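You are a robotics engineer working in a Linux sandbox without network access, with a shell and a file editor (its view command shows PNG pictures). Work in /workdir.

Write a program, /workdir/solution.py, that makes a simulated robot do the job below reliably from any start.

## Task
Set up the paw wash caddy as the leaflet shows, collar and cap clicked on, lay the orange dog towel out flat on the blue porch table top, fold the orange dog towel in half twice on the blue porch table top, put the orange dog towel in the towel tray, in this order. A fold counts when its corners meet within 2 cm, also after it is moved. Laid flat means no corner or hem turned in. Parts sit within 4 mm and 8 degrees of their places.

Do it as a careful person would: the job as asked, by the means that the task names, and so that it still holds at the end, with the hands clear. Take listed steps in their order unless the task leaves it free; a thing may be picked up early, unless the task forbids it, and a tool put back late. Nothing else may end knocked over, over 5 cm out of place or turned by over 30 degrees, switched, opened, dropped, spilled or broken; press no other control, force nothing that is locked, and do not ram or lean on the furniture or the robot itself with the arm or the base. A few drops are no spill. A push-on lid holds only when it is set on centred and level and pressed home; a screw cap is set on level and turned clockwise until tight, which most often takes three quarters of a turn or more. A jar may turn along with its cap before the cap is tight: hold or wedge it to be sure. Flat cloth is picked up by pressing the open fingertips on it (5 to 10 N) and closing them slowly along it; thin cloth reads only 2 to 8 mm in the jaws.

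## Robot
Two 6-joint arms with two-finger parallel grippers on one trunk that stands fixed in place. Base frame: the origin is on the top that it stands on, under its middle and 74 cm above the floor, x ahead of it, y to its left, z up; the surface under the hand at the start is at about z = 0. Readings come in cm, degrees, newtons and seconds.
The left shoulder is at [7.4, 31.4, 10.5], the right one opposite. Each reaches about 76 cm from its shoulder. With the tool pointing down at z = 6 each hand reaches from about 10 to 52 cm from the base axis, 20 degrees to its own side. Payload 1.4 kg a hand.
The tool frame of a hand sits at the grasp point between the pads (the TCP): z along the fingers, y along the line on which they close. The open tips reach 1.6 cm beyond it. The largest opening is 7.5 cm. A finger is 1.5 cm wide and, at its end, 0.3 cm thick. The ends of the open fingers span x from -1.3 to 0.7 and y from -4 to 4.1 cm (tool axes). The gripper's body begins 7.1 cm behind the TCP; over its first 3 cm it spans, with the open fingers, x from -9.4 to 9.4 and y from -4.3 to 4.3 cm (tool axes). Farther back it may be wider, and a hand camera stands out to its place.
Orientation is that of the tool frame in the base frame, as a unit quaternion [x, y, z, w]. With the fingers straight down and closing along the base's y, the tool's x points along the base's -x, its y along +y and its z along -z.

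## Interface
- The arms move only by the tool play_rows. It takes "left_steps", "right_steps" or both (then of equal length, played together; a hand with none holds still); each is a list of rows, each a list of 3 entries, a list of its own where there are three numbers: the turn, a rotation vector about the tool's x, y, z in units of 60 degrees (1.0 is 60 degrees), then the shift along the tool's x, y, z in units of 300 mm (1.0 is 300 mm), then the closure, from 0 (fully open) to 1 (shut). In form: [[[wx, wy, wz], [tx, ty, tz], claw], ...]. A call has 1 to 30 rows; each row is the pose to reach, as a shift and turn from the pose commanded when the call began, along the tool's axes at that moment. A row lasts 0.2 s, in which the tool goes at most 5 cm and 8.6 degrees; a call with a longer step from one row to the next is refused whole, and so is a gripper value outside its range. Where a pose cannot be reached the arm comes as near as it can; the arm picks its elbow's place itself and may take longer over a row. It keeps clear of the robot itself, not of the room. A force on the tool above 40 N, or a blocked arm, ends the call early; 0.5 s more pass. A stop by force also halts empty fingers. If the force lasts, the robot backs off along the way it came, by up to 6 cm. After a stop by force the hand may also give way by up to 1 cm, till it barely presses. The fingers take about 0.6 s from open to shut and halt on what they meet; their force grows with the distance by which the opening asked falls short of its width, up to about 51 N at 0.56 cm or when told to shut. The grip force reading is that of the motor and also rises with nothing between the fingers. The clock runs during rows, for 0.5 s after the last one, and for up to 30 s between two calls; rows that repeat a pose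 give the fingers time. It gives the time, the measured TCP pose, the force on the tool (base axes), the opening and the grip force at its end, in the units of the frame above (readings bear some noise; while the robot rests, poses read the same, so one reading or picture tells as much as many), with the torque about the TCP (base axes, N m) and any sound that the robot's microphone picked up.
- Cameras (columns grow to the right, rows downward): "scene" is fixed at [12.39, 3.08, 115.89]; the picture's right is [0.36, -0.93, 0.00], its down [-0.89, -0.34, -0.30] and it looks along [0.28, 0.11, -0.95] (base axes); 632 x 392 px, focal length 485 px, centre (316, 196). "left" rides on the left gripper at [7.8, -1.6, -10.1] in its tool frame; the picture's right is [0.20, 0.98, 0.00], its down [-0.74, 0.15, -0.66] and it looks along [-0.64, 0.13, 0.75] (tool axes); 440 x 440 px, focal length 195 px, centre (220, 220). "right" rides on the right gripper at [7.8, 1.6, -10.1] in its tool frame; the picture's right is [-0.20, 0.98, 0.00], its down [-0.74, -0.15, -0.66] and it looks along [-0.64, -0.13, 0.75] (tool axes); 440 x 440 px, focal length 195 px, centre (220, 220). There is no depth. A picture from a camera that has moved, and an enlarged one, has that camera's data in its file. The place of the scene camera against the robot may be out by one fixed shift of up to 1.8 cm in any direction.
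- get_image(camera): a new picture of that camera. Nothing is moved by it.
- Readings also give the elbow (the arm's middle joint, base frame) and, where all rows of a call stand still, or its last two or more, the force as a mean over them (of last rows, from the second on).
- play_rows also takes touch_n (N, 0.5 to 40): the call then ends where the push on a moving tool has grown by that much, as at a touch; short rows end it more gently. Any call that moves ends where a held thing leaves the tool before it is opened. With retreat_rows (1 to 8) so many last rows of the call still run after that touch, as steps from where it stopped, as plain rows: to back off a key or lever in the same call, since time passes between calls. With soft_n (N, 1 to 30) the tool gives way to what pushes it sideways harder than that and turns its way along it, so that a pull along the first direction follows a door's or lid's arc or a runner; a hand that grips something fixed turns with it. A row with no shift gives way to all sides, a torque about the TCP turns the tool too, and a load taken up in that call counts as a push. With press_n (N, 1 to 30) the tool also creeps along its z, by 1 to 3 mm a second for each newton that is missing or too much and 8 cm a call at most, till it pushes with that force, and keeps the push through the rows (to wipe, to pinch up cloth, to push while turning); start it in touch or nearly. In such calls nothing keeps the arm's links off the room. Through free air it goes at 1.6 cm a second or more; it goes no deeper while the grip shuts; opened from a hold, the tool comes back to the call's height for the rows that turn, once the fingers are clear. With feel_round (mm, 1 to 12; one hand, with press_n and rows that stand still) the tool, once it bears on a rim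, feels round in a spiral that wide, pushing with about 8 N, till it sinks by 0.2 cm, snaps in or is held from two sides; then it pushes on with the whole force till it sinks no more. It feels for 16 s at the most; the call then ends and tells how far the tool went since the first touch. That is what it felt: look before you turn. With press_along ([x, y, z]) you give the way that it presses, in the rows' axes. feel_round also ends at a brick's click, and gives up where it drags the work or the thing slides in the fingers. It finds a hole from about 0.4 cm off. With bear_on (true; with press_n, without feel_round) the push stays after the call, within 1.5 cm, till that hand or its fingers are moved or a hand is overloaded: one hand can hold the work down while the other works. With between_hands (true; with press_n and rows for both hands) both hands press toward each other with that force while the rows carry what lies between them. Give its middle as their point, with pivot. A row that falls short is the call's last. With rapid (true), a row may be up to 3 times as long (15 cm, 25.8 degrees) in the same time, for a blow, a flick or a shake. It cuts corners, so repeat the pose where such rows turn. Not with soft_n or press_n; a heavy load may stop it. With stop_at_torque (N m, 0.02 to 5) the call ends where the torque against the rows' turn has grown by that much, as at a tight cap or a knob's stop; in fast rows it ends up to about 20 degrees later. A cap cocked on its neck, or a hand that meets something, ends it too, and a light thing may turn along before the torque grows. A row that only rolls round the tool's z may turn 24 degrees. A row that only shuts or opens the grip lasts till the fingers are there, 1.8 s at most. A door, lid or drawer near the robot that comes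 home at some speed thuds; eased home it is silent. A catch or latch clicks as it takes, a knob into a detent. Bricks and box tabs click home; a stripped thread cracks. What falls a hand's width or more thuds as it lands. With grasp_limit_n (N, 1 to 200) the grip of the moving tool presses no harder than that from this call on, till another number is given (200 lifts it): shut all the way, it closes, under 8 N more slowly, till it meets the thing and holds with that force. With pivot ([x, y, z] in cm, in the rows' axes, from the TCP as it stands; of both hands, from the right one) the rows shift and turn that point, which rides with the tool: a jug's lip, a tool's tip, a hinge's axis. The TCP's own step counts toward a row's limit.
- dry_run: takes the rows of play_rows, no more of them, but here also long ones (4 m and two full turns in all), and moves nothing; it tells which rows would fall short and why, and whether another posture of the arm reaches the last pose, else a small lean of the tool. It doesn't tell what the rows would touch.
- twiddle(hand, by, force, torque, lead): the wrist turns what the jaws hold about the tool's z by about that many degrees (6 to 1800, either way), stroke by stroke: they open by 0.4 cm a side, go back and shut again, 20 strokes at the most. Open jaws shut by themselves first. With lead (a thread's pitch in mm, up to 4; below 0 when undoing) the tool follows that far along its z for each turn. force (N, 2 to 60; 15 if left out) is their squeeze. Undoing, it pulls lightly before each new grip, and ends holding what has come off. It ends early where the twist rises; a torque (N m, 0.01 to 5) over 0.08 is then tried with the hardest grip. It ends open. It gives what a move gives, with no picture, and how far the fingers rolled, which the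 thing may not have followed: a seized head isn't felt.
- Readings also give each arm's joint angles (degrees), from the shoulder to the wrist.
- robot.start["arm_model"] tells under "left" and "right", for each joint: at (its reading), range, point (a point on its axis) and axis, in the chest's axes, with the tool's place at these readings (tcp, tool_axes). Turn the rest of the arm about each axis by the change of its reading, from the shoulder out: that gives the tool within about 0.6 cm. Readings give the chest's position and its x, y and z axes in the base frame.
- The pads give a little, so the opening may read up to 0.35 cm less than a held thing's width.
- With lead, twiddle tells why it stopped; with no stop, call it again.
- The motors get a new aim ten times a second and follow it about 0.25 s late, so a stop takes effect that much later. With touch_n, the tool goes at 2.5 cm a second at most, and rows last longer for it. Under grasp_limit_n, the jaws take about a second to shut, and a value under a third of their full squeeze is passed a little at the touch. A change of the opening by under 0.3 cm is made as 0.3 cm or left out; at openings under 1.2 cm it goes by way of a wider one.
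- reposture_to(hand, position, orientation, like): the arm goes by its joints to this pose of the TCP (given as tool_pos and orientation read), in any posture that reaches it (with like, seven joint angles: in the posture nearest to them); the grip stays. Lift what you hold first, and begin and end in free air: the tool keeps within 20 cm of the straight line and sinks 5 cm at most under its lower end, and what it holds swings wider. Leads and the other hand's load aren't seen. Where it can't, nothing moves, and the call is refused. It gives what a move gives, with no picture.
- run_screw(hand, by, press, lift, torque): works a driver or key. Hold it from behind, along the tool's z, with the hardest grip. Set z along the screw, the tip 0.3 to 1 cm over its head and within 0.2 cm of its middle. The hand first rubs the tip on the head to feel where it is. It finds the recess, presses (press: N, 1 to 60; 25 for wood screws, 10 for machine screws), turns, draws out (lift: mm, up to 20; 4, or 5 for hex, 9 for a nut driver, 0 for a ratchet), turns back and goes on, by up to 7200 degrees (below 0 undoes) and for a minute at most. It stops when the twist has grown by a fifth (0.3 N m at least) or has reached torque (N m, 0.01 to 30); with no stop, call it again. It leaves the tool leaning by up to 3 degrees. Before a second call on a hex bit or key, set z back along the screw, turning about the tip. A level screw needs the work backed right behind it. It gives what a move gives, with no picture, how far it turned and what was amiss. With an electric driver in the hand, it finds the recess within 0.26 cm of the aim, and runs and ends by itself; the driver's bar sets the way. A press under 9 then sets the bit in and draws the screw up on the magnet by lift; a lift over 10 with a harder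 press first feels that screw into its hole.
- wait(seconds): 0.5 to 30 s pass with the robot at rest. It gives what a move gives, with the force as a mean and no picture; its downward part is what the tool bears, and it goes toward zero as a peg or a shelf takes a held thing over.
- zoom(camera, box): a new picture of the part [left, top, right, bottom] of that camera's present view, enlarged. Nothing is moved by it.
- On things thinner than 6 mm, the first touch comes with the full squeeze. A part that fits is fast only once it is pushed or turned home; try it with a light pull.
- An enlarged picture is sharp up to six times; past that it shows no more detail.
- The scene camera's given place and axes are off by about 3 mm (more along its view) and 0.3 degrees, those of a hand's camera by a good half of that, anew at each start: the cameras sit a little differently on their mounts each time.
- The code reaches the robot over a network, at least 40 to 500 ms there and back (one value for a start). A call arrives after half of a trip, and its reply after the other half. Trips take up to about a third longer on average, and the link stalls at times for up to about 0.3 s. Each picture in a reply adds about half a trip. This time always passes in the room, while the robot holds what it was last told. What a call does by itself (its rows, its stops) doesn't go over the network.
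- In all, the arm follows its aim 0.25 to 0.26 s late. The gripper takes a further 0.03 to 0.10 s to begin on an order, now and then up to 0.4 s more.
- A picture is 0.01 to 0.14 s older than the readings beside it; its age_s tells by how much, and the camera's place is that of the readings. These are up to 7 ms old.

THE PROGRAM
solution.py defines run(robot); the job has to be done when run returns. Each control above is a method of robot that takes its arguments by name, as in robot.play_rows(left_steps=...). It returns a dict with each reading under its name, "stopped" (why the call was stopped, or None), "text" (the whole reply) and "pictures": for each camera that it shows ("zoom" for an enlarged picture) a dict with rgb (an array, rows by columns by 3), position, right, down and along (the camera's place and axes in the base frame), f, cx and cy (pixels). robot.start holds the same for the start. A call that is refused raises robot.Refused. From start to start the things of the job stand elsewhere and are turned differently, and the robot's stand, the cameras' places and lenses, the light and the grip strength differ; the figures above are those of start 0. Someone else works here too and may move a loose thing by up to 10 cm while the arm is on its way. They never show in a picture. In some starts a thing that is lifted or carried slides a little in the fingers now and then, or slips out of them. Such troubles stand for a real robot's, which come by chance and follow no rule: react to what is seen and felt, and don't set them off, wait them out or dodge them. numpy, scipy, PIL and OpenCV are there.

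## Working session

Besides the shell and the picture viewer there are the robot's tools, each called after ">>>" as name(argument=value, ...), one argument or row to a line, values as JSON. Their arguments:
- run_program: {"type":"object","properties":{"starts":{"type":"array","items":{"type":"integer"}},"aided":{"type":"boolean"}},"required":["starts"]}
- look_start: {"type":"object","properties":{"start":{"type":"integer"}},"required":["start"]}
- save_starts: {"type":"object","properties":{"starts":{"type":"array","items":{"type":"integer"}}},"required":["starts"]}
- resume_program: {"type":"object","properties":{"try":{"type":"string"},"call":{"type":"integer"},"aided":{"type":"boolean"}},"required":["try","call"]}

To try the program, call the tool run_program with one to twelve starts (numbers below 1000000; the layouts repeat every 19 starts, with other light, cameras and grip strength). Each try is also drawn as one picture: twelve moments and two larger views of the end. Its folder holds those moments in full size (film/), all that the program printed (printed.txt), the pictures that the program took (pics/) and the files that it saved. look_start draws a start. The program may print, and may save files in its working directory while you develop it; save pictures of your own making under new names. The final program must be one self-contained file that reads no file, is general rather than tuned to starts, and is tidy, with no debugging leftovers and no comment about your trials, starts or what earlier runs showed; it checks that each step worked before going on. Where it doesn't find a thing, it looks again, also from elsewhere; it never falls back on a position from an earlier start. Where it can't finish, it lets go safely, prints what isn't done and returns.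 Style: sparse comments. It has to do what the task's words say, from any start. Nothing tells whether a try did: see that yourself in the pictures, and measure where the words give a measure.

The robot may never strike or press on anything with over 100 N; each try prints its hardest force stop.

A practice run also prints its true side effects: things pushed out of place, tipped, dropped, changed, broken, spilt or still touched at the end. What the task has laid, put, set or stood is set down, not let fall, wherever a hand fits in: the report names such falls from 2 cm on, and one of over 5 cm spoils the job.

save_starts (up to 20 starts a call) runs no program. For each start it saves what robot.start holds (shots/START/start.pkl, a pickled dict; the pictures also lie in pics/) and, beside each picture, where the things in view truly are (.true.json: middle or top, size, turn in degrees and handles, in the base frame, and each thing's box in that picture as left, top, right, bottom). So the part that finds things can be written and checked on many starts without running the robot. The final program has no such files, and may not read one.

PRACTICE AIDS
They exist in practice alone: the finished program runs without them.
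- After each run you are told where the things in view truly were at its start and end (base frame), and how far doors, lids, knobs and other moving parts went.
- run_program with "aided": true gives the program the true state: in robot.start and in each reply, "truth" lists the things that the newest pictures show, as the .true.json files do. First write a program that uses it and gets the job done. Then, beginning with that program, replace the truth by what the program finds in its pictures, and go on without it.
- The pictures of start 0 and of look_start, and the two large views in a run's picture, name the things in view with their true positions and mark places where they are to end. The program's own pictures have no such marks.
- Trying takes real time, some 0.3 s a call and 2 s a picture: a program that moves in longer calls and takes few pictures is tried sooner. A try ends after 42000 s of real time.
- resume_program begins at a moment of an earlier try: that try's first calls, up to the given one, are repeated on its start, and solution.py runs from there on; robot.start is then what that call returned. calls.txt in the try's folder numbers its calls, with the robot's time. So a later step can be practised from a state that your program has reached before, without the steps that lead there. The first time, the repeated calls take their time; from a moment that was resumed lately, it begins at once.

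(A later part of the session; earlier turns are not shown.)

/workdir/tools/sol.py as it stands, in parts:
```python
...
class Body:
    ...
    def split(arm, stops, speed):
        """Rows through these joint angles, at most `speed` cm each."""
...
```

```bash
cd /workdir && cat > tools/st2.py <<'E'
"""st2.py RUNGLOB: one line per stow"""
import sys,re,glob,ast,numpy as np
np.set_printoptions(suppress=True,precision=1,floatmode='fixed',linewidth=250,sign='+')
def stows(pat):
  out=[]
  for R in sorted(glob.glob('/workdir/runs/'+pat+'*')):
    order=[0,1,2,3]; cur=None; P={}
    for l in open(R+'/log.txt'):
        if 'PARAMS' in l: P=ast.literal_eval(l.split('PARAMS')[1].strip())
        m=re.search(r'\[(\d+) .*TOWEL (\w+) (\[\[.*\]\])',l)
        if m:
            c=np.array(ast.literal_eval(m.group(3))); st=m.group(2)
            if st=='flat': order=[int(np.argmax((c-c.mean(0))[:,:2]@d)) for d in ([-1,1],[1,1],[1,-1],[-1,-1])]; cur=None
            if st=='quarter': cur=dict(run=R,call=int(m[1]),P=P)
            if cur is not None:
                cur[st]=c[order]
                if st=='tray': out.append(cur); cur=None
        if cur is not None:
            m=re.search(r'\] (holds|shut|corner right|grip|share) (.*)',l)
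            if m: cur['_'+m[1].split()[0]]=np.array(re.findall(r'-?\d+\.?\d*',m[2]),float)
  return out
def mx(c): return np.linalg.norm(c[:,None,:2]-c[:,:2],axis=2).max()
if __name__=='__main__':
  for o in sorted(stows(sys.argv[1]),key=lambda o:mx(o['tray'])):
    Q,S,H,T=o['quarter'],o['shut'],o['hang'],o['tray']
    co=o['_corner']; seen=co[:2]+co[2:4]
    print(o['run'][-12:-9],o['run'][-3:],o['call'],'d',o['P'].get('d4'),'tt %4.1f'%o['P'].get('tt',0),'C',Q[2,:2],'seen-C',seen-Q[2,:2],'A,B,D-C',*(Q[[0,1,3],:2]-Q[2,:2]),'zC',Q[2,2],'hold',o['_holds'],'tipz',o['_shut'][2],'g',o['_grip'][0],'zshut',S[[2,3,0,1],2],'%.1f>%.1f'%(mx(Q),mx(T)))
E
python3 tools/st2.py '13[67]'
```

```text
137 134 473 d 5.71 tt 15.2 C [+38.9  +0.2] seen-C [-1.2 +0.5] A,B,D-C [-0.5 +0.2] [-0.8 +1.0] [-0.1 +0.3] zC 0.3 hold [+4.6 +3.1] tipz 1.06 g 0.87 zshut [+1.5 +3.2 +4.1 +4.6] 1.3>0.9
137 139 856 d 5.64 tt 23.8 C [+38.3  +0.0] seen-C [-0.4 +0.9] A,B,D-C [+0.3 +1.3] [-0.4 +1.2] [+0.0 +0.0] zC 0.5 hold [+4.7 +3.1] tipz 0.97 g 0.84 zshut [+1.7 +2.3 +3.8 +5.1] 1.3>1.1
137 136 759 d 5.84 tt 13.9 C [+38.8  +2.0] seen-C [-0.2 -1.0] A,B,D-C [-0.1 -1.0] [-0.3 -0.4] [+0.1 -0.6] zC 0.3 hold [+4.8 +3.5] tipz 0.86 g 0.81 zshut [+1.5 +1.7 +4.4 +4.8] 1.0>1.4
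137 138 835 d 5.87 tt 22.3 C [+36.3  +2.9] seen-C [-0.2 -0.5] A,B,D-C [+0.5 -1.0] [+0.0 -0.5] [+0.4 -0.9] zC 0.3 hold [+4.5 +3.4] tipz 0.89 g 0.81 zshut [+1.4 +1.9 +2.9 +4.9] 1.1>1.4
136 115 735 d 6.06 tt 15.8 C [+37.4  +1.2] seen-C [-1.0 -0.4] A,B,D-C [-0.5 +0.1] [-0.4 +0.5] [-0.3 -0.5] zC 0.3 hold [+4.9 +3.6] tipz 1.29 g 0.85 zshut [+1.0 +1.8 +4.1 +5.0] 1.0>1.5
137 132 852 d 5.94 tt 25.5 C [+38.1  +0.8] seen-C [-0.4 +0.9] A,B,D-C [+0.2 +1.6] [-0.2 +1.1] [-0.3 +0.3] zC 0.3 hold [+4.6 +3.2] tipz 0.89 g 0.81 zshut [+1.7 +2.5 +4.1 +5.4] 1.6>1.7
137 135 712 d 5.64 tt 24.3 C [+37.2  +0.2] seen-C [+0.5 -0.3] A,B,D-C [+0.7 -1.1] [-0.2 +0.2] [+0.2 -0.1] zC 0.3 hold [+4.5 +3.1] tipz 0.81 g 0.85 zshut [+1.1 +2.7 +4.3 +4.5] 1.6>1.7
137 137 838 d 6.11 tt 14.0 C [+38.1  +0.2] seen-C [+0.8 +0.2] A,B,D-C [-0.2 -0.5] [+0.3 +1.0] [-0.4 +0.1] zC 0.3 hold [+5.1 +3.4] tipz 1.01 g 0.87 zshut [+1.1 +1.7 +2.6 +5.1] 1.6>1.7
137 139 465 d 6.18 tt 23.4 C [+37.4  +1.8] seen-C [+0.4 +0.5] A,B,D-C [+0.3 +1.0] [-0.8 -0.4] [-0.1 -0.2] zC 0.4 hold [+5.0 +3.6] tipz 0.97 g 0.84 zshut [+1.4 +3.6 +4.0 +5.8] 1.8>2.1
137 129 448 d 6.19 tt 26.2 C [+39.1  +0.5] seen-C [+0.5 +0.8] A,B,D-C [+0.4 +0.3] [+0.9 +0.9] [+0.2 +0.3] zC 0.4 hold [+4.8 +3.6] tipz 1.05 g 0.8 zshut [+1.2 +1.4 +4.5 +5.5] 1.3>2.1
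136 200 599 d 5.15 tt 13.7 C [+35.4  +0.7] seen-C [+0.6 -0.4] A,B,D-C [+0.2 -0.4] [+1.1 +1.3] [-0.1 -0.1] zC 0.3 hold [+4.2 +3.1] tipz 1.07 g 0.78 zshut [+1.3 +2.5 +4.1 +4.0] 1.9>2.3
137 141 850 d 5.83 tt  6.8 C [+37.1  +0.3] seen-C [-0.1 +0.2] A,B,D-C [-0.4 -0.5] [+0.6 +0.7] [+0.3 -0.3] zC 0.3 hold [+4.5 +3.1] tipz 1.03 g 0.73 zshut [+1.2 +2.0 +3.6 +4.3] 1.6>2.3
137 135 884 d 6.04 tt 10.7 C [+38.6  +0.9] seen-C [-0.1 -0.0] A,B,D-C [-0.7 -0.7] [-0.3 +0.9] [+0.0 -0.1] zC 0.3 hold [+5.0 +3.4] tipz 0.79 g 0.81 zshut [+1.5 +1.7 +2.6 +5.2] 1.6>2.7
137 136 579 d 5.57 tt 10.4 C [+37.3  +0.8] seen-C [+0.1 +0.1] A,B,D-C [+0.2 +0.0] [+1.4 +2.0] [+0.3 +0.8] zC 0.3 hold [+4.5 +3.5] tipz 0.89 g 0.78 zshut [+1.4 +2.5 +2.6 +5.0] 2.4>2.9
137 137 462 d 5.92 tt 16.5 C [+36.9  +0.8] seen-C [+1.9 +0.6] A,B,D-C [+0.3 -0.4] [+0.9 +1.1] [+0.3 +0.2] zC 0.3 hold [+4.8 +3.5] tipz 1.06 g 0.81 zshut [+1.2 +3.2 +4.6 +5.2] 1.6>2.9
137 140 875 d 5.96 tt  8.8 C [+36.0  -0.6] seen-C [+1.6 +0.7] A,B,D-C [+1.5 +0.4] [+0.9 +2.8] [+1.3 +1.1] zC 0.3 hold [+4.6 +3.6] tipz 0.99 g 0.81 zshut [+1.3 +3.1 +4.8 +4.1] 2.9>3.4
137 135 517 d 6.01 tt  7.1 C [+36.3  -1.0] seen-C [+1.1 +0.9] A,B,D-C [+1.0 +0.1] [+1.0 +1.6] [+0.5 +0.4] zC 0.7 hold [+5.0 +3.3] tipz 0.83 g 0.85 zshut [+1.7 +3.0 +4.4 +5.1] 1.9>4.1
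137 139 1021 d 5.57 tt 26.6 C [+38.9  +1.4] seen-C [+0.0 -0.2] A,B,D-C [+0.1 -1.3] [+0.2 -0.9] [-0.3 -0.1] zC 0.3 hold [+4.6 +3.0] tipz 1.01 g 0.79 zshut [+1.0 +2.5 +4.2 +5.5] 1.3>4.8
137 137 703 d 5.78 tt 24.8 C [+36.4  +1.3] seen-C [+1.2 -0.1] A,B,D-C [+1.1 -0.8] [+0.2 +0.4] [+1.2 +0.0] zC 0.3 hold [+4.6 +3.0] tipz 1.15 g 0.72 zshut [+1.3 +1.8 +4.8 +4.1] 1.5>11.6
137 140 640 d 5.76 tt 23.3 C [+37.6  +1.3] seen-C [-0.9 -0.8] A,B,D-C [-1.4 -1.3] [-1.2 +0.4] [-0.5 -0.5] zC 0.3 hold [+4.4 +3.4] tipz 0.98 g 0.78 zshut [+1.8 +2.5 +2.2 +4.4] 1.9>13.4
137 134 941 d 5.69 tt 20.4 C [+39.9  +0.9] seen-C [-1.6 -0.5] A,B,D-C [-0.7 -1.3] [-1.2 +0.4] [-0.2 -0.2] zC 0.4 hold [+4.4 +3.6] tipz 1.06 g 0.8 zshut [+1.9 +1.7 +2.7 +4.5] 1.8>14.0
137 129 948 d 5.85 tt 10.6 C [+40.9  +0.9] seen-C [-0.5 +0.1] A,B,D-C [+0.0 -0.9] [-0.2 +0.2] [-0.1 -0.2] zC 0.3 hold [+4.5 +3.5] tipz 1.02 g 0.81 zshut [+1.5 +1.8 +5.1 +5.3] 1.1>14.5
137 132 603 d 5.33 tt 25.1 C [+40.0  +0.5] seen-C [+1.2 +0.9] A,B,D-C [+1.6 -0.3] [+1.0 +0.8] [+0.6 +0.1] zC 0.3 hold [+4.3 +2.9] tipz 1.02 g 0.74 zshut [+1.2 +1.8 +2.4 +4.8] 1.6>15.8
137 139 627 d 5.7 tt 16.4 C [+37.4  +0.9] seen-C [-0.7 -0.8] A,B,D-C [-1.5 -1.5] [-1.6 +0.6] [+0.0 -0.2] zC 0.3 hold [+4.5 +3.3] tipz 1.1 g 0.68 zshut [+0.7 +2.1 +3.6 +3.2] 2.1>17.7
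137 141 489 d 5.66 tt 23.4 C [+36.5  +1.4] seen-C [-1.2 -0.9] A,B,D-C [-0.7 -1.6] [-1.2 +0.3] [+0.6 -0.5] zC 0.3 hold [+4.4 +3.1] tipz 1.06 g 0.67 zshut [+0.4 +2.2 +2.6 +3.2] 2.0>19.7
137 140 468 d 5.46 tt  5.2 C [+38.2  +1.5] seen-C [-0.7 -1.1] A,B,D-C [-1.1 -1.7] [-2.8 +0.2] [-0.2 -0.9] zC 0.4 hold [+4.1 +3.3] tipz 0.98 g 0.78 zshut [+0.8 +2.3 +2.5 +3.0] 2.8>22.2
137 138 518 d 5.93 tt 25.2 C [+32.2  +2.5] seen-C [+1.0 -0.1] A,B,D-C [+0.9 -0.5] [+1.0 +0.9] [+0.8 +0.0] zC 0.3 hold [+4.7 +3.2] tipz 0.73 g 0.78 zshut [+1.4 +1.7 +4.5 +5.2] 1.4>22.6
137 129 658 d 6.09 tt 10.2 C [+36.6  +0.1] seen-C [+0.7 +0.8] A,B,D-C [+0.5 +0.1] [+1.1 +0.7] [+0.1 +0.0] zC 0.3 hold [+4.9 +3.3] tipz 0.96 g 0.78 zshut [+0.6 +2.9 +2.5 +3.4] 1.3>22.6
```

```bash
cd /workdir && python3 - <<'E'
import sys,glob,re; sys.path.insert(0,'tools')
from st2 import *
from PIL import Image, ImageDraw
S=sorted(stows('137'),key=lambda o:mx(o['tray']))
ims=[]
for o in S[:8]+S[-10:]:
    fs=[f for f in sorted(glob.glob(o['run']+'/d*_shut_right.jpg')) if int(re.search(r'/d(\d+)_',f)[1])>o['call']]
    im=Image.open(fs[0]).resize((330,330)); ImageDraw.Draw(im).text((4,4),'%s %d g%.2f %.1f'%(o['run'][-3:],o['call'],o['_grip'][0],mx(o['tray'])),fill='yellow'); ims.append(im)
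M=Image.new('RGB',(330*6,330*3))
for k,im in enumerate(ims): M.paste(im,(330*(k%6),330*(k//6)))
M.save('v/a.png')
E
```

```text
(no output)
```

View /workdir/v/a.png

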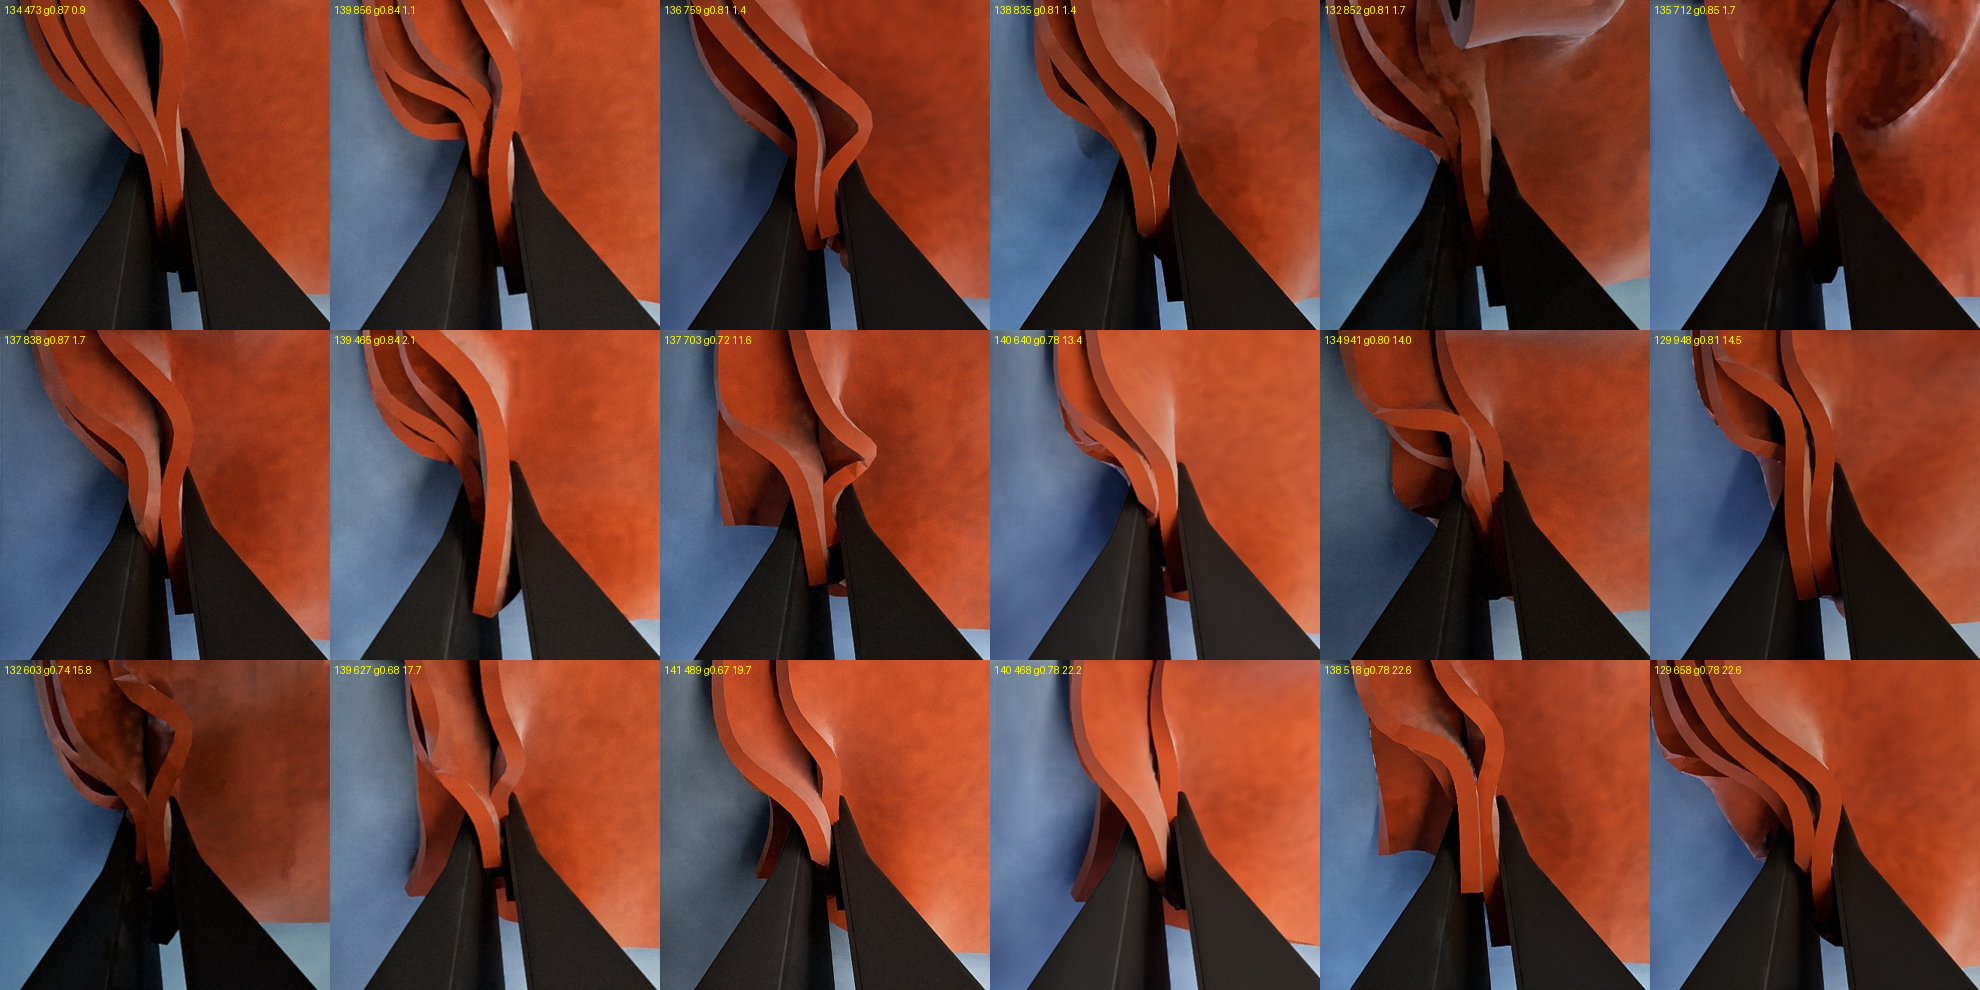

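```bash
cd /workdir && cat src/dbg.py | sed -n 1,166p; ls runs/13[67]*/*close_*.pkl | sed 's/.*close_//' | sort | uniq -c; ls runs/137_start129/*close*
```

```text
import pickle, os, json, time as _time
_LOG = open('log.txt', 'w')
_STATE = {'n': 0, 'truth': {}, 't0': _time.time(), 'time': 0}
np.set_printoptions(suppress=True, linewidth=200, precision=2)


def dbg(*a):
    print(f"[{_STATE['n']} t={_STATE['time']:.0f} r={_time.time()-_STATE['t0']:.0f}]", *a, file=_LOG, flush=True)


def dbg_call(body, name, args, reply):
    _STATE['n'] += 1
    _STATE['time'] = reply.get('time', _STATE['time'])
    for t in reply.get('truth', []) or []:
        _STATE['truth'][t['name']] = t
    _STATE['reply'] = reply
    if 'left_moment' in reply:
        _STATE.setdefault('trace', []).append((_STATE['n'], name, [(a.aim.copy(), a.q.copy(), a.force.copy(), np.array(reply[a.side + '_moment']), a.opening) for a in body.arms]))
    known = ('stopped', 'text', 'time', 'truth', 'pictures', 'taken', 'chest position', 'chest axes')
    known += ('stops so far',)
    extra = {k: v for k, v in reply.items() if k not in known and not k.startswith(('left_', 'right_')) and 'joints allow' not in k and 'times; it has' not in k}
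    if reply.get('stopped') or extra:
        dbg('   reply', name, reply.get('stopped'), extra)


def truth(name):
    for k, t in _STATE['truth'].items():
        if name in k:
            return t


def dbg_img(name, img):
    cv2.imwrite(f"d{_STATE['n']:04d}_{name}.jpg", np.ascontiguousarray(img[..., ::-1]), [cv2.IMWRITE_JPEG_QUALITY, 88])


def dbg_save(name, obj):
    pickle.dump(obj, open(f"d{_STATE['n']:04d}_{name}.pkl", 'wb'))


def _register():
    import sys, types
    m = types.ModuleType('<run_path>')
    m.__dict__.update({k: v for k, v in globals().items() if isinstance(v, type)})
    sys.modules['<run_path>'] = m


def dbg_keep(w, name):
    _register()
    robot, w.robot = w.robot, None
    pickle.dump((w, _STATE['n'], _STATE['truth']), open(f"ck_{name}_{_STATE['n']}.pkl", 'wb'))
    w.robot = robot


def dbg_resume(robot, path, cls=None):
    _register()
    w, _STATE['n'], _STATE['truth'] = pickle.load(open('/workdir/runs/' + path, 'rb'))
    w.robot = robot
    if hasattr(w.survey, 'caddies'):
        w.survey.places = w.survey.__dict__.pop('caddies')
        w.marks, w.index = {'caddy': Caddy(w.filled), 'tray': Tray()}, {'caddy': len(w.survey.places) - 1}
    if cls:
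        w.__class__ = cls
    return w


def dbg_part(name, view, items):
    im = np.ascontiguousarray(view.rgb).copy()
    for part, T in items:
        P = (part.edges if hasattr(part, 'edges') else part.outline)(apply(inv(T), view.eye))[0]
        for u in view.project(apply(T, P)):
            cv2.circle(im, (int(round(u[0] * 4)), int(round(u[1] * 4))), 3, (255, 255, 0), -1, cv2.LINE_AA, 2)
    dbg_img(name, im)


def tilt(T):
    return np.degrees(turn_of(T[:3, :3]))[:2] if abs(T[2, 2]) < 0 else np.degrees(np.arcsin(T[:2, 2]))


def dbg_off(w, name, T):
    t, c = truth({'balm': 'balm stick'}.get(name, name)), truth('caddy')
    if t is None or c is None:
        return None
    return apply(inv(w.caddy), apply(T, PARTS[name].height / 2 * UP)) - (np.array(t['centre']) - np.array(c['centre']) * [1, 1, 0])


def dbg_towel(w, name='', box=None):
    v = w.look(None, box if box is not None else grid((18, 60), (-26, 22), 6, 2.0), 0)
    dbg_img('towel_' + name, v.rgb)
    t = truth('dog towel')
    if t:
        c = np.array(t['own_corners'])
        dbg('towel', name, c.tolist(), 'open', t['lies_open'], 'top', t['top_z'], 'sides', np.linalg.norm(c - np.roll(c, 1, 0), axis=1))
    return v


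def dbg_corners():
    return np.array(truth('dog towel')['own_corners']) * [1, 1, 0] + [.35, .4, 0]


AREA = np.array([(x, y, 2.0) for x in range(22, 59, 6) for y in range(-26, 23, 6)])


def dbg_sheet(w, s, e):
    X = s.X[::2, ::2][int(26/.3):int(90/.3), int(3/.3):int(50/.3)]
    im = np.ascontiguousarray(sample(e.view.rgb, e.view.project(X + 0.3 * UP)))
    px = lambda p: tuple(((p - X[0, 0])[:2] / .3).round().astype(int).tolist())
    for p, k in zip(s.rim[::3], s.sure[::3]):
        if not k:
            cv2.circle(im, px(p), 1, (0, 0, 255), -1)
    for p, a, pl in s.tips():
        cv2.circle(im, px(p), 3, (0, 255, 0), 1)
    dbg_img('sheet', im.transpose(1, 0, 2)[::-1, ::-1])
    t = truth('dog towel')
    if t:
        dbg('towel', np.array(t['own_corners']).tolist(), 'open', t['lies_open'], 'top', t['top_z'])


def dbg_auto(robot, cls):
    import glob
    best = []
    for f in glob.glob('/workdir/runs/*/ck_*.pkl'):
        n = f[:-4].split('_')[-1]
        try:
            times = dict(l.split()[:2] for l in open(os.path.dirname(f) + '/calls.txt') if l[0].isdigit())
            best.append((round(abs(float(times[n]) - robot.start['time']), 1), -os.path.getmtime(f), f))
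        except Exception:
            pass
    d, _, f = min(best)
    w = dbg_resume(robot, f[len('/workdir/runs/'):], cls)
    _STATE['from'] = os.path.basename(f).split('_')[1]
    dbg('resumed', f[len('/workdir/runs/'):], d)
    return w


def dbg_state(w, name, pic=True):
    if pic:
        dbg_img('towel_' + name, w.look(None, grid((20, 54), (-46, 38), 6, 2.0) if name.startswith('tray') else grid((20, 46), (-24, 36), 6, 2.0), 0).rgb)
    t = truth('dog towel')
    if t:
        c = np.array(t['own_corners'])
        dbg('TOWEL', name, c.tolist(), 'top', t['top_z'])
        if name[:4] in ('half', 'quar', 'tray'):
            d = c[:, :2]
            dbg('   A-B', d[0] - d[1], 'D-C', d[3] - d[2], *(('B-C', d[1] - d[2], 'A-D', d[0] - d[3], 'max', np.linalg.norm(d[:, None] - d, axis=2).max().round(2)) if name[:4] != 'half' else ()))


def dbg_corner(view, sheet, seen, z, arm):
    im = np.ascontiguousarray(view.rgb).copy()
    for u in view.project(sheet.rim[sheet.sure][::2] + z * UP):
        cv2.circle(im, (int(u[0]), int(u[1])), 1, (255, 255, 0), -1)
    if seen is not None:
        u = view.project(seen + z * UP)
        cv2.circle(im, (int(u[0]), int(u[1])), 6, (0, 255, 0), 1)
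    dbg_img('corner_' + (arm.side if arm else 'scene'), im)


def dbg_stack(w, name):
    if truth('dog towel'):
        c, arm = dbg_corners().mean(0), w.right
        try:
            w.look_down_on(arm, c)
            v = w.look(arm, c + UP, 6)
            dbg_img('stack_' + name, v.rgb)
            dbg_save('stack_' + name, (v.rgb, v.T, v.f, v.c, np.array(truth('dog towel')['own_corners'])))
        except Failed as why:
            dbg('no stack view', why)
     14 half_left.pkl
     14 half_right.pkl
     14 quarter_side.pkl
     14 quarter_top.pkl
     28 tray_top.pkl
runs/137_start129/d0477_close_tray_top.jpg
runs/137_start129/d0477_close_tray_top.pkl
runs/137_start129/d0629_close_half_left.jpg
runs/137_start129/d0629_close_half_left.pkl
runs/137_start129/d0631_close_half_right.jpg
runs/137_start129/d0631_close_half_right.pkl
runs/137_start129/d0660_close_quarter_top.jpg
runs/137_start129/d0660_close_quarter_top.pkl
runs/137_start129/d0662_close_quarter_side.jpg
runs/137_start129/d0662_close_quarter_side.pkl
runs/137_start129/d0691_close_tray_top.jpg
runs/137_start129/d0691_close_tray_top.pkl
runs/137_start129/d0977_close_tray_top.jpg
runs/137_start129/d0977_close_tray_top.pkl
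```

```bash
cd /workdir && cat src/a_geom.py src/f_find.py; sed -n 1,287p src/m_job.py
```

```text
"""Sets up the paw wash caddy, then spreads and folds the dog towel and puts it in its tray."""
import collections
import copy
import itertools

import cv2
import numpy as np
from scipy import ndimage
from scipy.optimize import least_squares
from scipy.spatial.transform import Rotation

UP = np.array([0.0, 0.0, 1.0])


class Failed(Exception):
    pass


def vec(*v):
    return np.array(v, float)


def unit(v):
    return v / (np.linalg.norm(v, axis=-1, keepdims=True) + 1e-12)


def turn(w):
    """Rotation matrix of a rotation vector (radians)."""
    return cv2.Rodrigues(np.asarray(w, float))[0]


def about(axis, deg):
    return turn(unit(axis) * np.radians(deg))


def turn_of(R):
    return Rotation.from_matrix(R).as_rotvec()


def frame(p, R):
    T = np.eye(4)
    T[:3, :3], T[:3, 3] = R, p
    return T


def upright(p):
    return frame(p, np.eye(3))


def twist(x):
    return frame(x[:3], turn(x[3:6]))


def inv(T):
    return frame(-T[:3, :3].T @ T[:3, 3], T[:3, :3].T)


def apply(T, X):
    return np.asarray(X, float) @ T[:3, :3].T + T[:3, 3]


def shifted(T, d):
    return frame(T[:3, 3] + d, T[:3, :3])


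def blend(A, B, t):
    R = turn(t * turn_of(B[:3, :3] @ A[:3, :3].T)) @ A[:3, :3]
    return frame(A[:3, 3] + t * (B[:3, 3] - A[:3, 3]), R)


def gap(A, B):
    """Distance (cm) and angle (degrees) between two poses."""
    return np.linalg.norm(A[:3, 3] - B[:3, 3]), np.degrees(np.linalg.norm(turn_of(A[:3, :3].T @ B[:3, :3])))


def heading(v):
    return np.degrees(np.arctan2(v[1], v[0]))


def toward(deg):
    return vec(np.cos(np.radians(deg)), np.sin(np.radians(deg)), 0)


def wrap(deg, period=360):
    return (deg + period / 2) % period - period / 2


def hand_pose(p, yaw, pitch, roll=0.0):
    """Fingers down, leaning by pitch toward the heading yaw, then rolled about themselves."""
    y, t, r = np.radians([yaw, pitch, roll])
    return frame(p, turn([0, 0, y]) @ turn([0, -t, 0]) @ np.diag([-1.0, 1, -1]) @ turn([0, 0, r]))


def tip_pose(p, R):
    """The hand's pose, turned by R, that has its fingertips over p and their lowest corners at its height."""
    return frame(p - R @ vec(-0.3, 0, 1.6) + 0.8 * abs(R[2, 0]) * UP, R)


class View:
    """A picture with its camera; T maps camera axes (right, down, along) to the room."""

    def __init__(self, rgb, T, f, c):
        self.rgb, self.T, self.f, self.c = rgb, T, f, np.asarray(c, float)

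    @classmethod
    def of(cls, pic):
        R = Rotation.from_matrix(np.array([pic['right'], pic['down'], pic['along']], float).T).as_matrix()
        return cls(np.asarray(pic['rgb']), frame(pic['position'], R), pic['f'], (pic['cx'] - 0.5, pic['cy'] - 0.5))

    def at(self, T):
        return View(self.rgb, T, self.f, self.c)

    @property
    def eye(self):
        return self.T[:3, 3]

    def project(self, X):
        d = (np.asarray(X, float) - self.eye) @ self.T[:3, :3]
        return self.c + self.f * d[..., :2] / np.maximum(d[..., 2:], 0.1)

    def ray(self, uv):
        d = (np.asarray(uv, float) - self.c) / self.f
        return np.concatenate([d, np.ones_like(d[..., :1])], -1) @ self.T[:3, :3].T

    def on_plane(self, uv, z):
        d = self.ray(uv)
        return self.eye + d * ((z - self.eye[2]) / np.minimum(d[..., 2:], -1e-3))

    def inside(self, uv, margin=1.0):
        h, w = self.rgb.shape[:2]
        return ((uv[..., 0] > margin) & (uv[..., 0] < w - 1 - margin)
                & (uv[..., 1] > margin) & (uv[..., 1] < h - 1 - margin))


def sample(img, uv):
    """Bilinear look-up of img at an array of (column, row) points."""
    flat = np.asarray(uv, np.float32).reshape(-1, 2)
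    n = len(flat)
    grid = np.zeros((n // 1000 + 1, 1000, 2), np.float32)
    grid.reshape(-1, 2)[:n] = np.clip(flat, -1e4, 1e4)
    out = cv2.remap(img, grid, None, cv2.INTER_LINEAR, borderMode=cv2.BORDER_REPLICATE)
    return out.reshape((-1,) + img.shape[2:])[:n].reshape(np.shape(uv)[:-1] + img.shape[2:])
# Hue (degrees), its spread, least saturation and the range of brightness, all against the table top.
COLOURS = {'teal': (176, 16, 0.42, -2.4, 0.2), 'lime': (253, 14, 0.5, -2.0, 0.5), 'pink': (18, 14, 0.42, -1.9, 0.3),
           'amber': (300, 13, 0.42, -1.4, 0.4), 'wood': (312, 12, 0.38, -2.4, -0.3), 'wax': (293, 18, 0.18, -0.7, 0.7),
           'towel': (331, 10, 0.6, -2.8, 0.2)}
TABLE_TINT = vec(-0.17, 0.14)


def tints(rgb, blur=0.7):
    L = np.log(blurred(rgb, blur) + 4)
    return np.dstack([L[..., 0] - L[..., 1], L[..., 2] - L[..., 1], L.mean(2)])


def table_tone(view, blockers):
    """The tints of the bare table top in this view."""
    X = np.array([(x, y, 0) for x in range(24, 58) for y in range(-22, 68)], float)
    uv = view.project(X)
    t = sample(tints(view.rgb), uv[view.inside(uv) & ~hidden(view, X, blockers)])
    t = t[(np.abs(t[:, :2] - TABLE_TINT).max(1) < 0.3) & (t[:, 2] > np.median(t[:, 2]) - 0.15)]
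    if len(t) < 20:
        raise Failed('the table top is not in view')
    return np.median(t[t[:, 1] - t[:, 0] >= np.percentile(t[:, 1] - t[:, 0], 30)], 0)


def ramp(v, lo, hi):
    return np.clip((v - lo) / (hi - lo), 0, 1)


def colour_maps(rgb, table, names=None):
    """How well each pixel fits each colour, from 0 to 1."""
    t = tints(rgb) - np.float32(np.r_[table[:2] - TABLE_TINT, table[2]])
    a, b, light = t[..., 0], t[..., 1], t[..., 2]
    hue, strength = np.degrees(np.arctan2(b, a)), np.hypot(a, b)
    maps = {name: np.exp(-(wrap(hue - h) / (1.3 * spread)) ** 4) * ramp(strength, 0.6 * least, least)
            * ramp(light, lo - 0.3, lo) * ramp(light, hi + 0.3, hi)
            for name, (h, spread, least, lo, hi) in COLOURS.items() if names is None or name in names}
    if 'wood' in maps:
        maps['wood'] *= 1 - 0.8 * cv2.dilate(cv2.erode(maps['towel'], np.ones((3, 3))), np.ones((5, 5)))
    pale = ramp(np.hypot(a - 0.03, b + 0.04), 0.24, 0.14) * ramp(b - a, 0.2, 0.08)
    maps['white'] = pale * ramp(light, -1.3, -0.9)
    maps['label'] = ramp(np.hypot(a - 0.1, b + 0.13), 0.35, 0.2) * ramp(light, -1.4, -1.0)
    if 'wax' in maps:
        maps['wax'] = np.maximum(maps['wax'], ramp(light, -0.1, 0.1) * ramp(b, 0.0, -0.05) * ramp(strength, 0.4, 0.3))
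    maps['red'] = ramp(a, 0.18, 0.46) * ramp(b, 0.15, 0.0)
    maps['lit'] = ramp(light, -2.0, -1.6)
    maps['bristle'] = ramp(np.hypot(a - 0.05, b + 0.15), 0.35, 0.2) * ramp(light, -0.1, -0.4) * ramp(light, -2.2, -1.8)
    return {name: m.astype(np.float32) for name, m in maps.items()}


def silhouette(view, part, T, grow=0.0):
    """Convex outline of a part in the picture."""
    P = np.vstack([ring(r + grow, z + grow * np.sign(z - 1), 14)[0] for r, z in zip(part.r[:-1], part.z[:-1])])
    return cv2.convexHull(np.clip(view.project(apply(T, P)), -3000, 3000).astype(np.int32))


class Evidence:
    """The colours of a view, and which of its pixels are free of the robot and of what is known."""

    def __init__(self, view, table, blockers):
        self.view, self.maps = view, colour_maps(view.rgb, table)
        self.free = np.ones(view.rgb.shape[:2], np.float32)
        depth = (blockers[0] - view.eye) @ view.T[:3, 2]
        for uv, far, r in zip(view.project(blockers[0]), depth, blockers[1]):
            if far > r + 0.5 and np.abs(uv).max() < 3000:
                cv2.circle(self.free, (int(uv[0]), int(uv[1])), int(view.f * r / far + 1), 0, -1)
        self.free[[0, -1]], self.free[:, [0, -1]] = 0, 0

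    def explain(self, part, T):
        if (T[:3, 3] - self.view.eye) @ self.view.T[:3, 2] > 4:
            cv2.fillConvexPoly(self.free, silhouette(self.view, part, T, 0.25), 0)

    def rate(self, part, R, spots):
        """For the part, turned by R, at each of these spots: how well it fits, and how much of it shows."""
        view = self.view
        P, N, area, colours = part.skin
        W = spots[:, None] + P @ R.T
        way = unit(view.eye - W)
        uv = view.project(W)
        shown = area * np.clip((way * (N @ R.T)).sum(2) - 0.15, 0, 1) * ((W - view.eye) @ view.T[:3, 2] > 3)
        weight = shown * sample(self.free, uv)
        fits, counts = 0, 0
        for colour in set(colours):
            on = colours == colour
            m = np.maximum(self.maps[colour], 0.8 * self.maps[colours[0]]) if colour == 'label' else self.maps[colour]
            total = weight[:, on].sum(1) + 1e-9
            fits, counts = fits + (sample(m, uv[:, on]) * weight[:, on]).sum(1) / total ** 0.5, counts + total ** 0.5
        # Just outside of it, its colours should end.
        axis, middle = R[:, 2], spots + R[:, 2] * part.height / 2
        sight = unit(view.eye - middle)
        across = unit(np.cross(sight, axis) + 1e-6)
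        ahead = np.cross(across, sight)
        flat = np.cross(across, axis)
        halo = [middle + t * part.height * axis + s * (part.radius + 0.7) * across for t in (-0.35, 0, 0.35) for s in (1, -1)]
        halo += [middle + s * (part.height / 2 * axis + 0.7 * ahead + k * flat * part.radius_at(part.height / 2 * (1 + 0.95 * s)))
                 + d * 0.6 * part.radius * across for s in (1, -1) for d in (-1, 0, 1)
                 for k in [np.sign((sight * axis).sum(1))[:, None] * (1 - 0.2 * abs(d))]]
        uv = view.project(np.stack(halo, 1))
        own = np.max([self.maps[c] for c in set(colours) - {'label', 'bristle'}], 0)
        spill = sample(own * self.free, uv).mean(1)
        return fits / counts - 0.9 * spill, weight.sum(1) / (shown.sum(1) + 1e-9)


def rate_all(evidence, part, R, spots):
    """Scores of the part at these spots over all the views, and how much was seen of it."""
    rated = np.array([e.rate(part, R, spots) for e in evidence])
    seen = rated[:, 1] ** 2
    return (rated[:, 0] * seen).sum(0) / (seen.sum(0) + 0.15), seen.sum(0)


def grid(xs, ys, step, z=0.0):
    X, Y = np.meshgrid(np.arange(xs[0], xs[1] + 1e-6, step), np.arange(ys[0], ys[1] + 1e-6, step))
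    return np.stack([X.ravel(), Y.ravel(), np.full(X.size, z)], 1)


def search_standing(evidence, part, spots):
    """Where among these spots the part stands, and the score of that."""
    likely = np.zeros(len(spots), bool)
    for e in evidence:
        own = np.max([e.maps[c] for c in set(part.skin[3]) - {'label', 'bristle'}], 0)
        likely |= sample(cv2.dilate(own * e.free, np.ones((5, 5))), e.view.project(spots + (part.height - 0.3) * UP + [0.8 * part.r[-2], 0, 0])) > 0.3
    if not likely.any():
        return spots[0], 0.0
    spot = spots[likely][rate_all(evidence, part, np.eye(3), spots[likely])[0].argmax()]
    near = spot + grid((-0.9, 0.9), (-0.9, 0.9), 0.15)
    score = rate_all(evidence, part, np.eye(3), near)[0]
    return near[score > score.max() - 0.04].mean(0), score.max()


def lying(middle, yaw, part):
    """The pose of a part on its side, its top toward the heading yaw."""
    R = turn([0, 0, np.radians(yaw)]) @ turn([0, np.pi / 2, 0])
    return frame(middle * [1, 1, 0] + part.radius * UP - part.height / 2 * R[:, 2], R)


def search_lying(evidence, part, spots, yaws=range(0, 360, 15)):
    """The pose in which the part lies with its middle near one of these spots, and the score of that."""
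    votes = 0
    for e in evidence:
        own = cv2.dilate(np.max([e.maps[c] for c in set(part.skin[3])], 0), np.ones((3, 3)))
        uv = e.view.project(spots + part.radius * UP)
        votes = votes + sample(e.free, uv) * (sample(own, uv) - 0.3)
    spots = spots[np.argsort(-votes)[:150]]
    for step in (0, 1):
        poses = [lying(np.zeros(3), yaw, part) for yaw in yaws]
        score = np.array([rate_all(evidence, part, T[:3, :3], spots + T[:3, 3])[0] for T in poses])
        k, n = np.unravel_index(score.argmax(), score.shape)
        spot, yaw = spots[n], yaws[k]
        spots, yaws = spot + grid((-0.8, 0.8), (-0.8, 0.8), 0.2), yaw + np.arange(-12, 13, 3)
    return lying(spot, yaw, part), score.max()


def carve(evidence, colour, xs, ys, top):
    """Posts (x, y, radius, height) wherever all views show this colour."""
    ground = grid(xs, ys, 1.5)
    height = np.zeros(len(ground))
    for z in np.arange(0.5, top, 1.0):
        seen = vetoes = 0
        for e in evidence:
            uv = e.view.project(ground + z * UP)
            free = (sample(e.free, uv) > 0.9) & ((ground + z * UP - e.view.eye) @ e.view.T[:3, 2] > 3)
            shows = sample(cv2.morphologyEx(e.maps[colour], cv2.MORPH_CLOSE, np.ones((9, 9))), uv) > 0.3
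            seen, vetoes = seen + (free & shows), vetoes + (free & ~shows)
        height[(seen > 0) & (vetoes == 0) & ((height > 0) | (z < 3))] = z + 0.5
    return np.c_[ground[:, :2], np.full(len(ground), 0.7), height][height > 0]
# The sine of the least angle from which a camera has the table in plain view.
STEEP = 0.6


class Worker(Body):
    """Looking and getting about among the things on the table."""

    def __init__(self, robot):
        super().__init__(robot)
        self.cameras = {name: View.of(pic) for name, pic in robot.start['pictures'].items()}
        self.survey = Survey(self, self.cameras['scene'].T)
        self.posts = {'unknown': PARTS_BLANKET, 'towel': (42, -10, 24, 7.5), 'mast': (0, 0, 6, 150)}
        self.tables = {}
        self.load = {arm: NOTHING for arm in self.arms}
        self.filled = []
        self.marks = {'caddy': Caddy(self.filled), 'tray': Tray()}
        self.index = {}

    def place(self, name):
        return flat_pose(self.survey.places[self.index[name]])

    @property
    def caddy(self):
        return self.place('caddy')

    def look(self, arm=None, at=None, pad=0.0):
        """A picture of a hand's camera or the scene camera, enlarged on the points `at` if given."""
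        name = 'scene' if arm is None else arm.side
        T = self.survey.scene() if arm is None else arm.camera()
        whole = self.cameras[name].at(T)
        if at is not None:
            at = np.atleast_2d(at)
            uv = whole.project(at)
            size = np.array(whole.rgb.shape[1::-1])
            rim = 3 + pad * whole.f / np.linalg.norm(at - whole.eye, axis=1).min()
            lo, hi = np.clip(uv.min(0) - rim, 0, size), np.clip(uv.max(0) + rim, 0, size)
            half = size * np.clip(((hi - lo) / size).max(), 1 / 6, 1) / 2
            if half[0] < 0.45 * size[0]:
                mid = np.clip((lo + hi) / 2, half, size - half)
                box = np.rint(np.r_[mid - half, mid + half]).astype(int).tolist()
                return View.of(self.call('zoom', camera=name, box=box)['pictures']['zoom']).at(T)
        return View.of(self.call('get_image', camera=name)['pictures'][name]).at(T)

    def hand(self, arm, q=None, opening=None, loaded=True):
        centres, radii = hand_balls(arm, arm.opening if opening is None else opening)
        if loaded:
            centres, radii = join((centres, radii), self.load[arm])
        return apply(arm.pose(q), centres), radii

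    def robot_balls(self):
        return join(*[part for arm in self.arms for part in (self.hand(arm), arm.links())])

    def blockers(self):
        return self.robot_balls()

    def evidence(self, arm=None, at=None, pad=0.0):
        name = 'scene' if arm is None else arm.side
        balls = join(*[b for a in self.arms for b in (self.hand(a, loaded=a is not arm), a.links())])
        if name not in self.tables:
            self.tables[name] = table_tone(self.look(arm), balls)
        return Evidence(self.look(arm, at, pad), self.tables[name], balls)

    def clear(self, arm, path, opening=None, ignore=()):
        """The least distance of the hand and its load from the things about and from its own shoulder."""
        centres, radii = join(hand_balls(arm, arm.opening if opening is None else opening), self.load[arm])
        posts = np.vstack([post for name, post in self.posts.items() if name not in ignore]
                          + [(*arm.base[:2], 0, 15)])
        least = 20.0
        for q in path:
            posts[-1, 2] = np.interp(q[2], [124, 131], [6.5, 9])
            c = apply(arm.pose(q), centres)
            near = posts[np.hypot(*(posts[:, :2] - c[:, :2].mean(0)).T) < posts[:, 2] + 22]
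            if len(near):
                out = np.hypot(c[:, None, 0] - near[:, 0], c[:, None, 1] - near[:, 1]) - near[:, 2]
                up = c[:, None, 2] - near[:, 3]
                d = np.hypot(np.maximum(out, 0), np.maximum(up, 0)) + np.minimum(np.maximum(out, up), 0)
                least = min(least, (d.min(1) - radii).min())
        return least

    def ground_room(self, arm, q):
        centres, radii = self.hand(arm, q, loaded=False)
        return (centres[:, 2] - radii).min()

    def upward(self, arm, q, height):
        """Joint angles over the same spot at this height, leaning out as far as that needs."""
        T = arm.pose(q)
        axis = np.cross(toward(arm.bearing(T[:3, 3])), UP)
        for lean in range(0, 70, 4):
            high = arm.ik(frame([T[0, 3], T[1, 3], max(height, T[2, 3])], turn(axis * np.radians(lean)) @ T[:3, :3]), q)
            if high is not None:
                return high
        return q

    def leaning(self, arm, p, R):
        """The pose with the tips at p that leans out from the turn R no more than its reach needs."""
        axis = np.cross(toward(arm.bearing(p)), UP)
        for lean in range(0, 100, 2):
            T = tip_pose(p, about(axis, lean) @ R)
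            if arm.ik(T, margin=6) is not None:
                return T
        raise Failed(f'the {arm.side} hand cannot reach {np.round(p)}')

    def travel(self, arm, goal, claw=None, speed=4.0, ignore=()):
        """Goes to these joint angles, over the things on the table."""
        if goal is None:
            raise Failed(f'a place is out of reach of the {arm.side} hand')
        if not arm.synced:
            self.sync(arm)
        need = min(2.0, self.clear(arm, [arm.q], None, ignore) - 0.2, self.clear(arm, [goal], None, ignore) - 0.2)
        floor = min(3.0, *[self.hand(arm, q)[0][:, 2].min() - 0.3 for q in (arm.q, goal)])
        best = (-99, None)
        for height in (None, 12, 15, 18, 21, 24, 28):
            stops = [goal] if height is None else [self.upward(arm, arm.q, height), self.upward(arm, goal, height), goal]
            path = self.split(arm, stops, 2.5)
            low = min(self.hand(arm, q)[0][:, 2].min() for q in path)
            room = min(self.clear(arm, path, None, ignore), need + low - floor)
            best = max(best, (room, stops), key=lambda b: b[0])
            if room >= need:
                break
        dbg('travel', arm.side, arm.pose(goal)[:3, 3], 'height', height, 'room', round(best[0], 1), round(need, 1))  #DBG
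        stops = best[1]
        stops[-1] = self.lead(arm, stops)[-1]
        rows = self.split(arm, stops, speed)
        reply = self.play({arm: rows}, None if claw is None else {arm: claw})
        if reply['stopped']:
            if 'left the tool' not in reply['stopped']:
                reached = np.argmin(np.abs(rows - arm.q).max(1))
                self.play({arm: self.split(arm, rows[:max(1, reached - 1)][::-1][:8], speed)})
            raise Failed(f"the {arm.side} hand was stopped on its way: {reply['stopped']}")

    def park(self, arms, region):
        """Folds the arms back to where they hide the least of these points from the scene camera."""
        view = self.cameras['scene'].at(self.survey.scene())
        for arm in arms:
            options = []
            for swing in (0, 25, 50, 75, 100):
                for radius in (17, 24):
                    q = arm.ik(hand_pose(arm.base + radius * toward(arm.out * swing) + 22 * UP, arm.out * swing, 32))
                    if q is not None:
                        hides = hidden(view, region, join(self.hand(arm, q), arm.links(q))).mean()
                        options.append((hides + 1e-4 * np.abs(q - arm.q).max(), q))
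            self.travel(arm, min(options, key=lambda o: o[0])[1])

    def look_down_on(self, arm, p):
        way = toward(arm.bearing(p))
        over = arm.base + np.clip((p - arm.base) @ way - 3, 20, 46) * way + (21 if len(self.load[arm][1]) else 15) * UP
        self.travel(arm, arm.ik(self.leaning(arm, over, hand_pose(p, heading(way), 0)[:3, :3])))

    def in_plain_view(self, points):
        """Tells if the scene camera sees most of these points, and well from above."""
        view = self.cameras['scene'].at(self.survey.scene())
        return np.mean(view.inside(view.project(points)) & ~hidden(view, points, self.robot_balls())
                       & (unit(view.eye - points)[:, 2] > STEEP)) > 0.6

    def overlook(self, arm, points):
        """The camera for these points: None for the scene camera, or else this arm, moved over them."""
        if self.in_plain_view(points):
            return None
        self.look_down_on(arm, points.mean(0))
        return arm

    def viewpoint(self, arm, spot, targets, yaw, pitch, roll=0, share=0.9):
        """Joint angles near the given hand pose from which the camera sees the targets past the fingers."""
        whole = self.cameras[arm.side]
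        tries = sorted((abs(a) + 1.5 * abs(b), a, b) for a in range(-60, 61, 10) for b in range(-24, 41, 8))
        for _, a, b in tries:
            T = hand_pose(spot, yaw + a, pitch + b, roll)
            view = whole.at(T @ arm.lens())
            seen = view.inside(view.project(targets), 25) & ((targets - view.eye) @ view.T[:3, 2] > 3)
            if seen.mean() < share:
                continue
            q = arm.ik(T, margin=5)
            if q is not None and self.clear(arm, [q]) > 2.5 and (seen & ~hidden(view, targets, self.hand(arm, q))).mean() >= share:
                return q
        return None

    def outline(self, name):
        half = self.marks[name].half
        return apply(self.place(name), sides(half, 0.5, CADDY_TOP)[0][::3])

    def sight_mark(self, name, arm, reach=0.0, turns=(0,)):
        """Fits a landmark in a new picture and adds it to the survey. Tells if it showed."""
        mark, C, here = self.marks[name], self.place(name), self.survey.places[self.index[name]]
        view = self.look(arm, self.outline(name), reach + 1)
        if reach:
            C = flat_pose(search_mark(view, mark, here, reach, here[2] + np.array(turns), mark.half[0] / 30)[0])
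        C, H, matched = fit_mark(view, mark, C, self.blockers())
        D = inv(self.place(name)) @ C  #DBG
        dbg('sight', name, arm and arm.side, D[:3, 3], np.degrees(turn_of(D[:3, :3])), round(matched, 2))  #DBG
        dbg_part('mark', view, [(mark, C)])  #DBG
        if matched < 0.6:
            return False
        self.survey.add(self.index[name], arm, None if arm is None else arm.q, view, C, H)
        self.survey.solve()
        return True

    def find_mark(self, name, arm, around):
        """Finds a landmark with the scene camera, moving this arm aside if need be, or else with the arm's own."""
        for eye, swing in ((None, None), (None, 100), (arm, 0), (arm, -25), (arm, 25)):
            if swing is not None:
                self.travel(arm, arm.ik(hand_pose(arm.base + 24 * toward(arm.out * swing) + 22 * UP, arm.out * swing, 28)), 0)
            place, score = search_mark(self.look(eye), self.marks[name], around, 22 if eye else 30, np.arange(-180, 180, 5), 0.5)
            dbg('find', name, place, round(score, 2))  #DBG
            self.index[name] = len(self.survey.places)
            self.survey.places.append(place)
            if score > 0.35 and self.sight_mark(name, eye, 1.5, (-3, 0, 3)):
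                return
            self.survey.places.pop()
        raise Failed(f'the {name} was not found')

    def moved(self, name):
        """Tells if a landmark shows in a new place, and notes that place."""
        old, mark = self.index[name], self.marks[name]
        eye = self.overlook(self.left if name == 'caddy' else self.right, self.outline(name))
        here, view = self.survey.places[old], self.look(eye, self.outline(name), 12)
        matched = fit_mark(view, mark, self.place(name), self.blockers())[2]
        dbg('moved?', name, eye and eye.side, round(matched, 2))  #DBG
        if matched > 0.55:
            return False
        if name == 'caddy' and len(self.filled) > 3:
            mark = Caddy(HOLES)
        place, score = search_mark(view, mark, here, 12, here[2] + np.arange(-36, 37, 4), mark.half[0] / 20)
        dbg('moved?', name, place - here, round(score, 2))  #DBG
        if score < 0.4 or np.abs((place - here) / [1.0, 1.0, 5]).max() < 1:
            return False
        self.index[name] = len(self.survey.places)
        self.survey.places.append(place)
        if self.sight_mark(name, eye, 0.5):
            return True
        self.index[name] = old
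        self.survey.places.pop()
        return False

    def calibrate(self, arm, name, spots, share=0.9, least=4):
        """Looks at a landmark from many postures. spots: bearing, radius, height, pitch and roll of the hand."""
        sightings = self.survey.sightings
        for attempt in range(3):
            first = len(sightings)
            for bearing, radius, height, pitch, roll in spots:
                bearing += (0, 5, -5)[attempt]
                spot = arm.base + radius * toward(bearing) + height * UP
                targets = self.outline(name)
                yaw = bearing + 0.5 * wrap(heading(targets.mean(0) - spot + 12 * toward(bearing)) - bearing)
                q = self.viewpoint(arm, spot, targets, yaw, pitch, roll, share)
                if q is not None:
                    self.travel(arm, q)
                    known = sum(s[0] is arm for s in sightings)
                    self.sight_mark(name, arm, 7 if known < 2 else 3, np.arange(-8, 9, 2) if known < 3 else (0,))
            self.park([arm], self.outline(name))
            last = len(sightings)
            if self.moved(name):
                del sightings[first:last]
                self.survey.solve(3)
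            elif sum(s[0] is arm for s in sightings) >= least:
                self.survey.solve(3)
                return
        raise Failed(f'the {arm.side} hand camera did not see the {name} often enough')

    def ready_left(self):
        for arm in self.arms:
            arm.aim = self.upward(arm, arm.q, arm.read[2, 3] + 1.5)
            self.sync(arm)
        self.park(self.arms, PARTS_AREA)
        self.find_mark('caddy', self.left, (45, 28))
        self.calibrate(self.left, 'caddy', LEFT_SPOTS, least=6)

    def ready_right(self):
        self.park(self.arms, grid((22, 58), (-48, 20), 6, 2.0))
        self.find_mark('tray', self.right, (42, -30))
        self.fence_tray()
        self.calibrate(self.right, 'tray', RIGHT_SPOTS, 0.65)
        self.calibrate(self.right, 'caddy', FAR_SPOTS, 0.7)

    def fence_tray(self):
        rim = apply(self.place('tray'), sides(np.subtract(Tray.half, 0.6), 0.3, 0)[0])
        self.posts['tray'] = np.c_[rim[:, :2], [(0.9, CADDY_TOP)] * len(rim)]


PARTS_BLANKET = [(45, 15, 26, 10.5), (45, 50, 26, 10.5)]
PARTS_AREA = grid((22, 58), (0, 62), 6, 2.0)
LEFT_SPOTS = [(0, 36, 18, 22, 0), (8, 40, 20, 28, 25), (-10, 43, 16, 22, -30), (-35, 36, 16, 12, 0),
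              (-45, 25, 16, 8, -35), (0, 21, 17, 10, 30), (5, 28, 24, 35, -20), (45, 24, 16, 8, 0),
              (35, 34, 17, 15, 35), (20, 42, 17, 22, -15), (-20, 42, 20, 30, 10)]
RIGHT_SPOTS = [(0, 22, 19, 12, -20), (0, 32, 22, 22, 15), (5, 42, 22, 30, -10), (-20, 42, 18, 25, 30),
               (-35, 27, 17, 8, 0), (22, 46, 17, 28, -25), (35, 36, 16, 12, 0), (45, 25, 16, 8, 30),
               (20, 30, 27, 35, -30), (25, 38, 12, 10, 20)]
FAR_SPOTS = [(55, 48, 18, 30, 0), (45, 53, 16, 35, -25), (60, 38, 17, 15, 25)]
```

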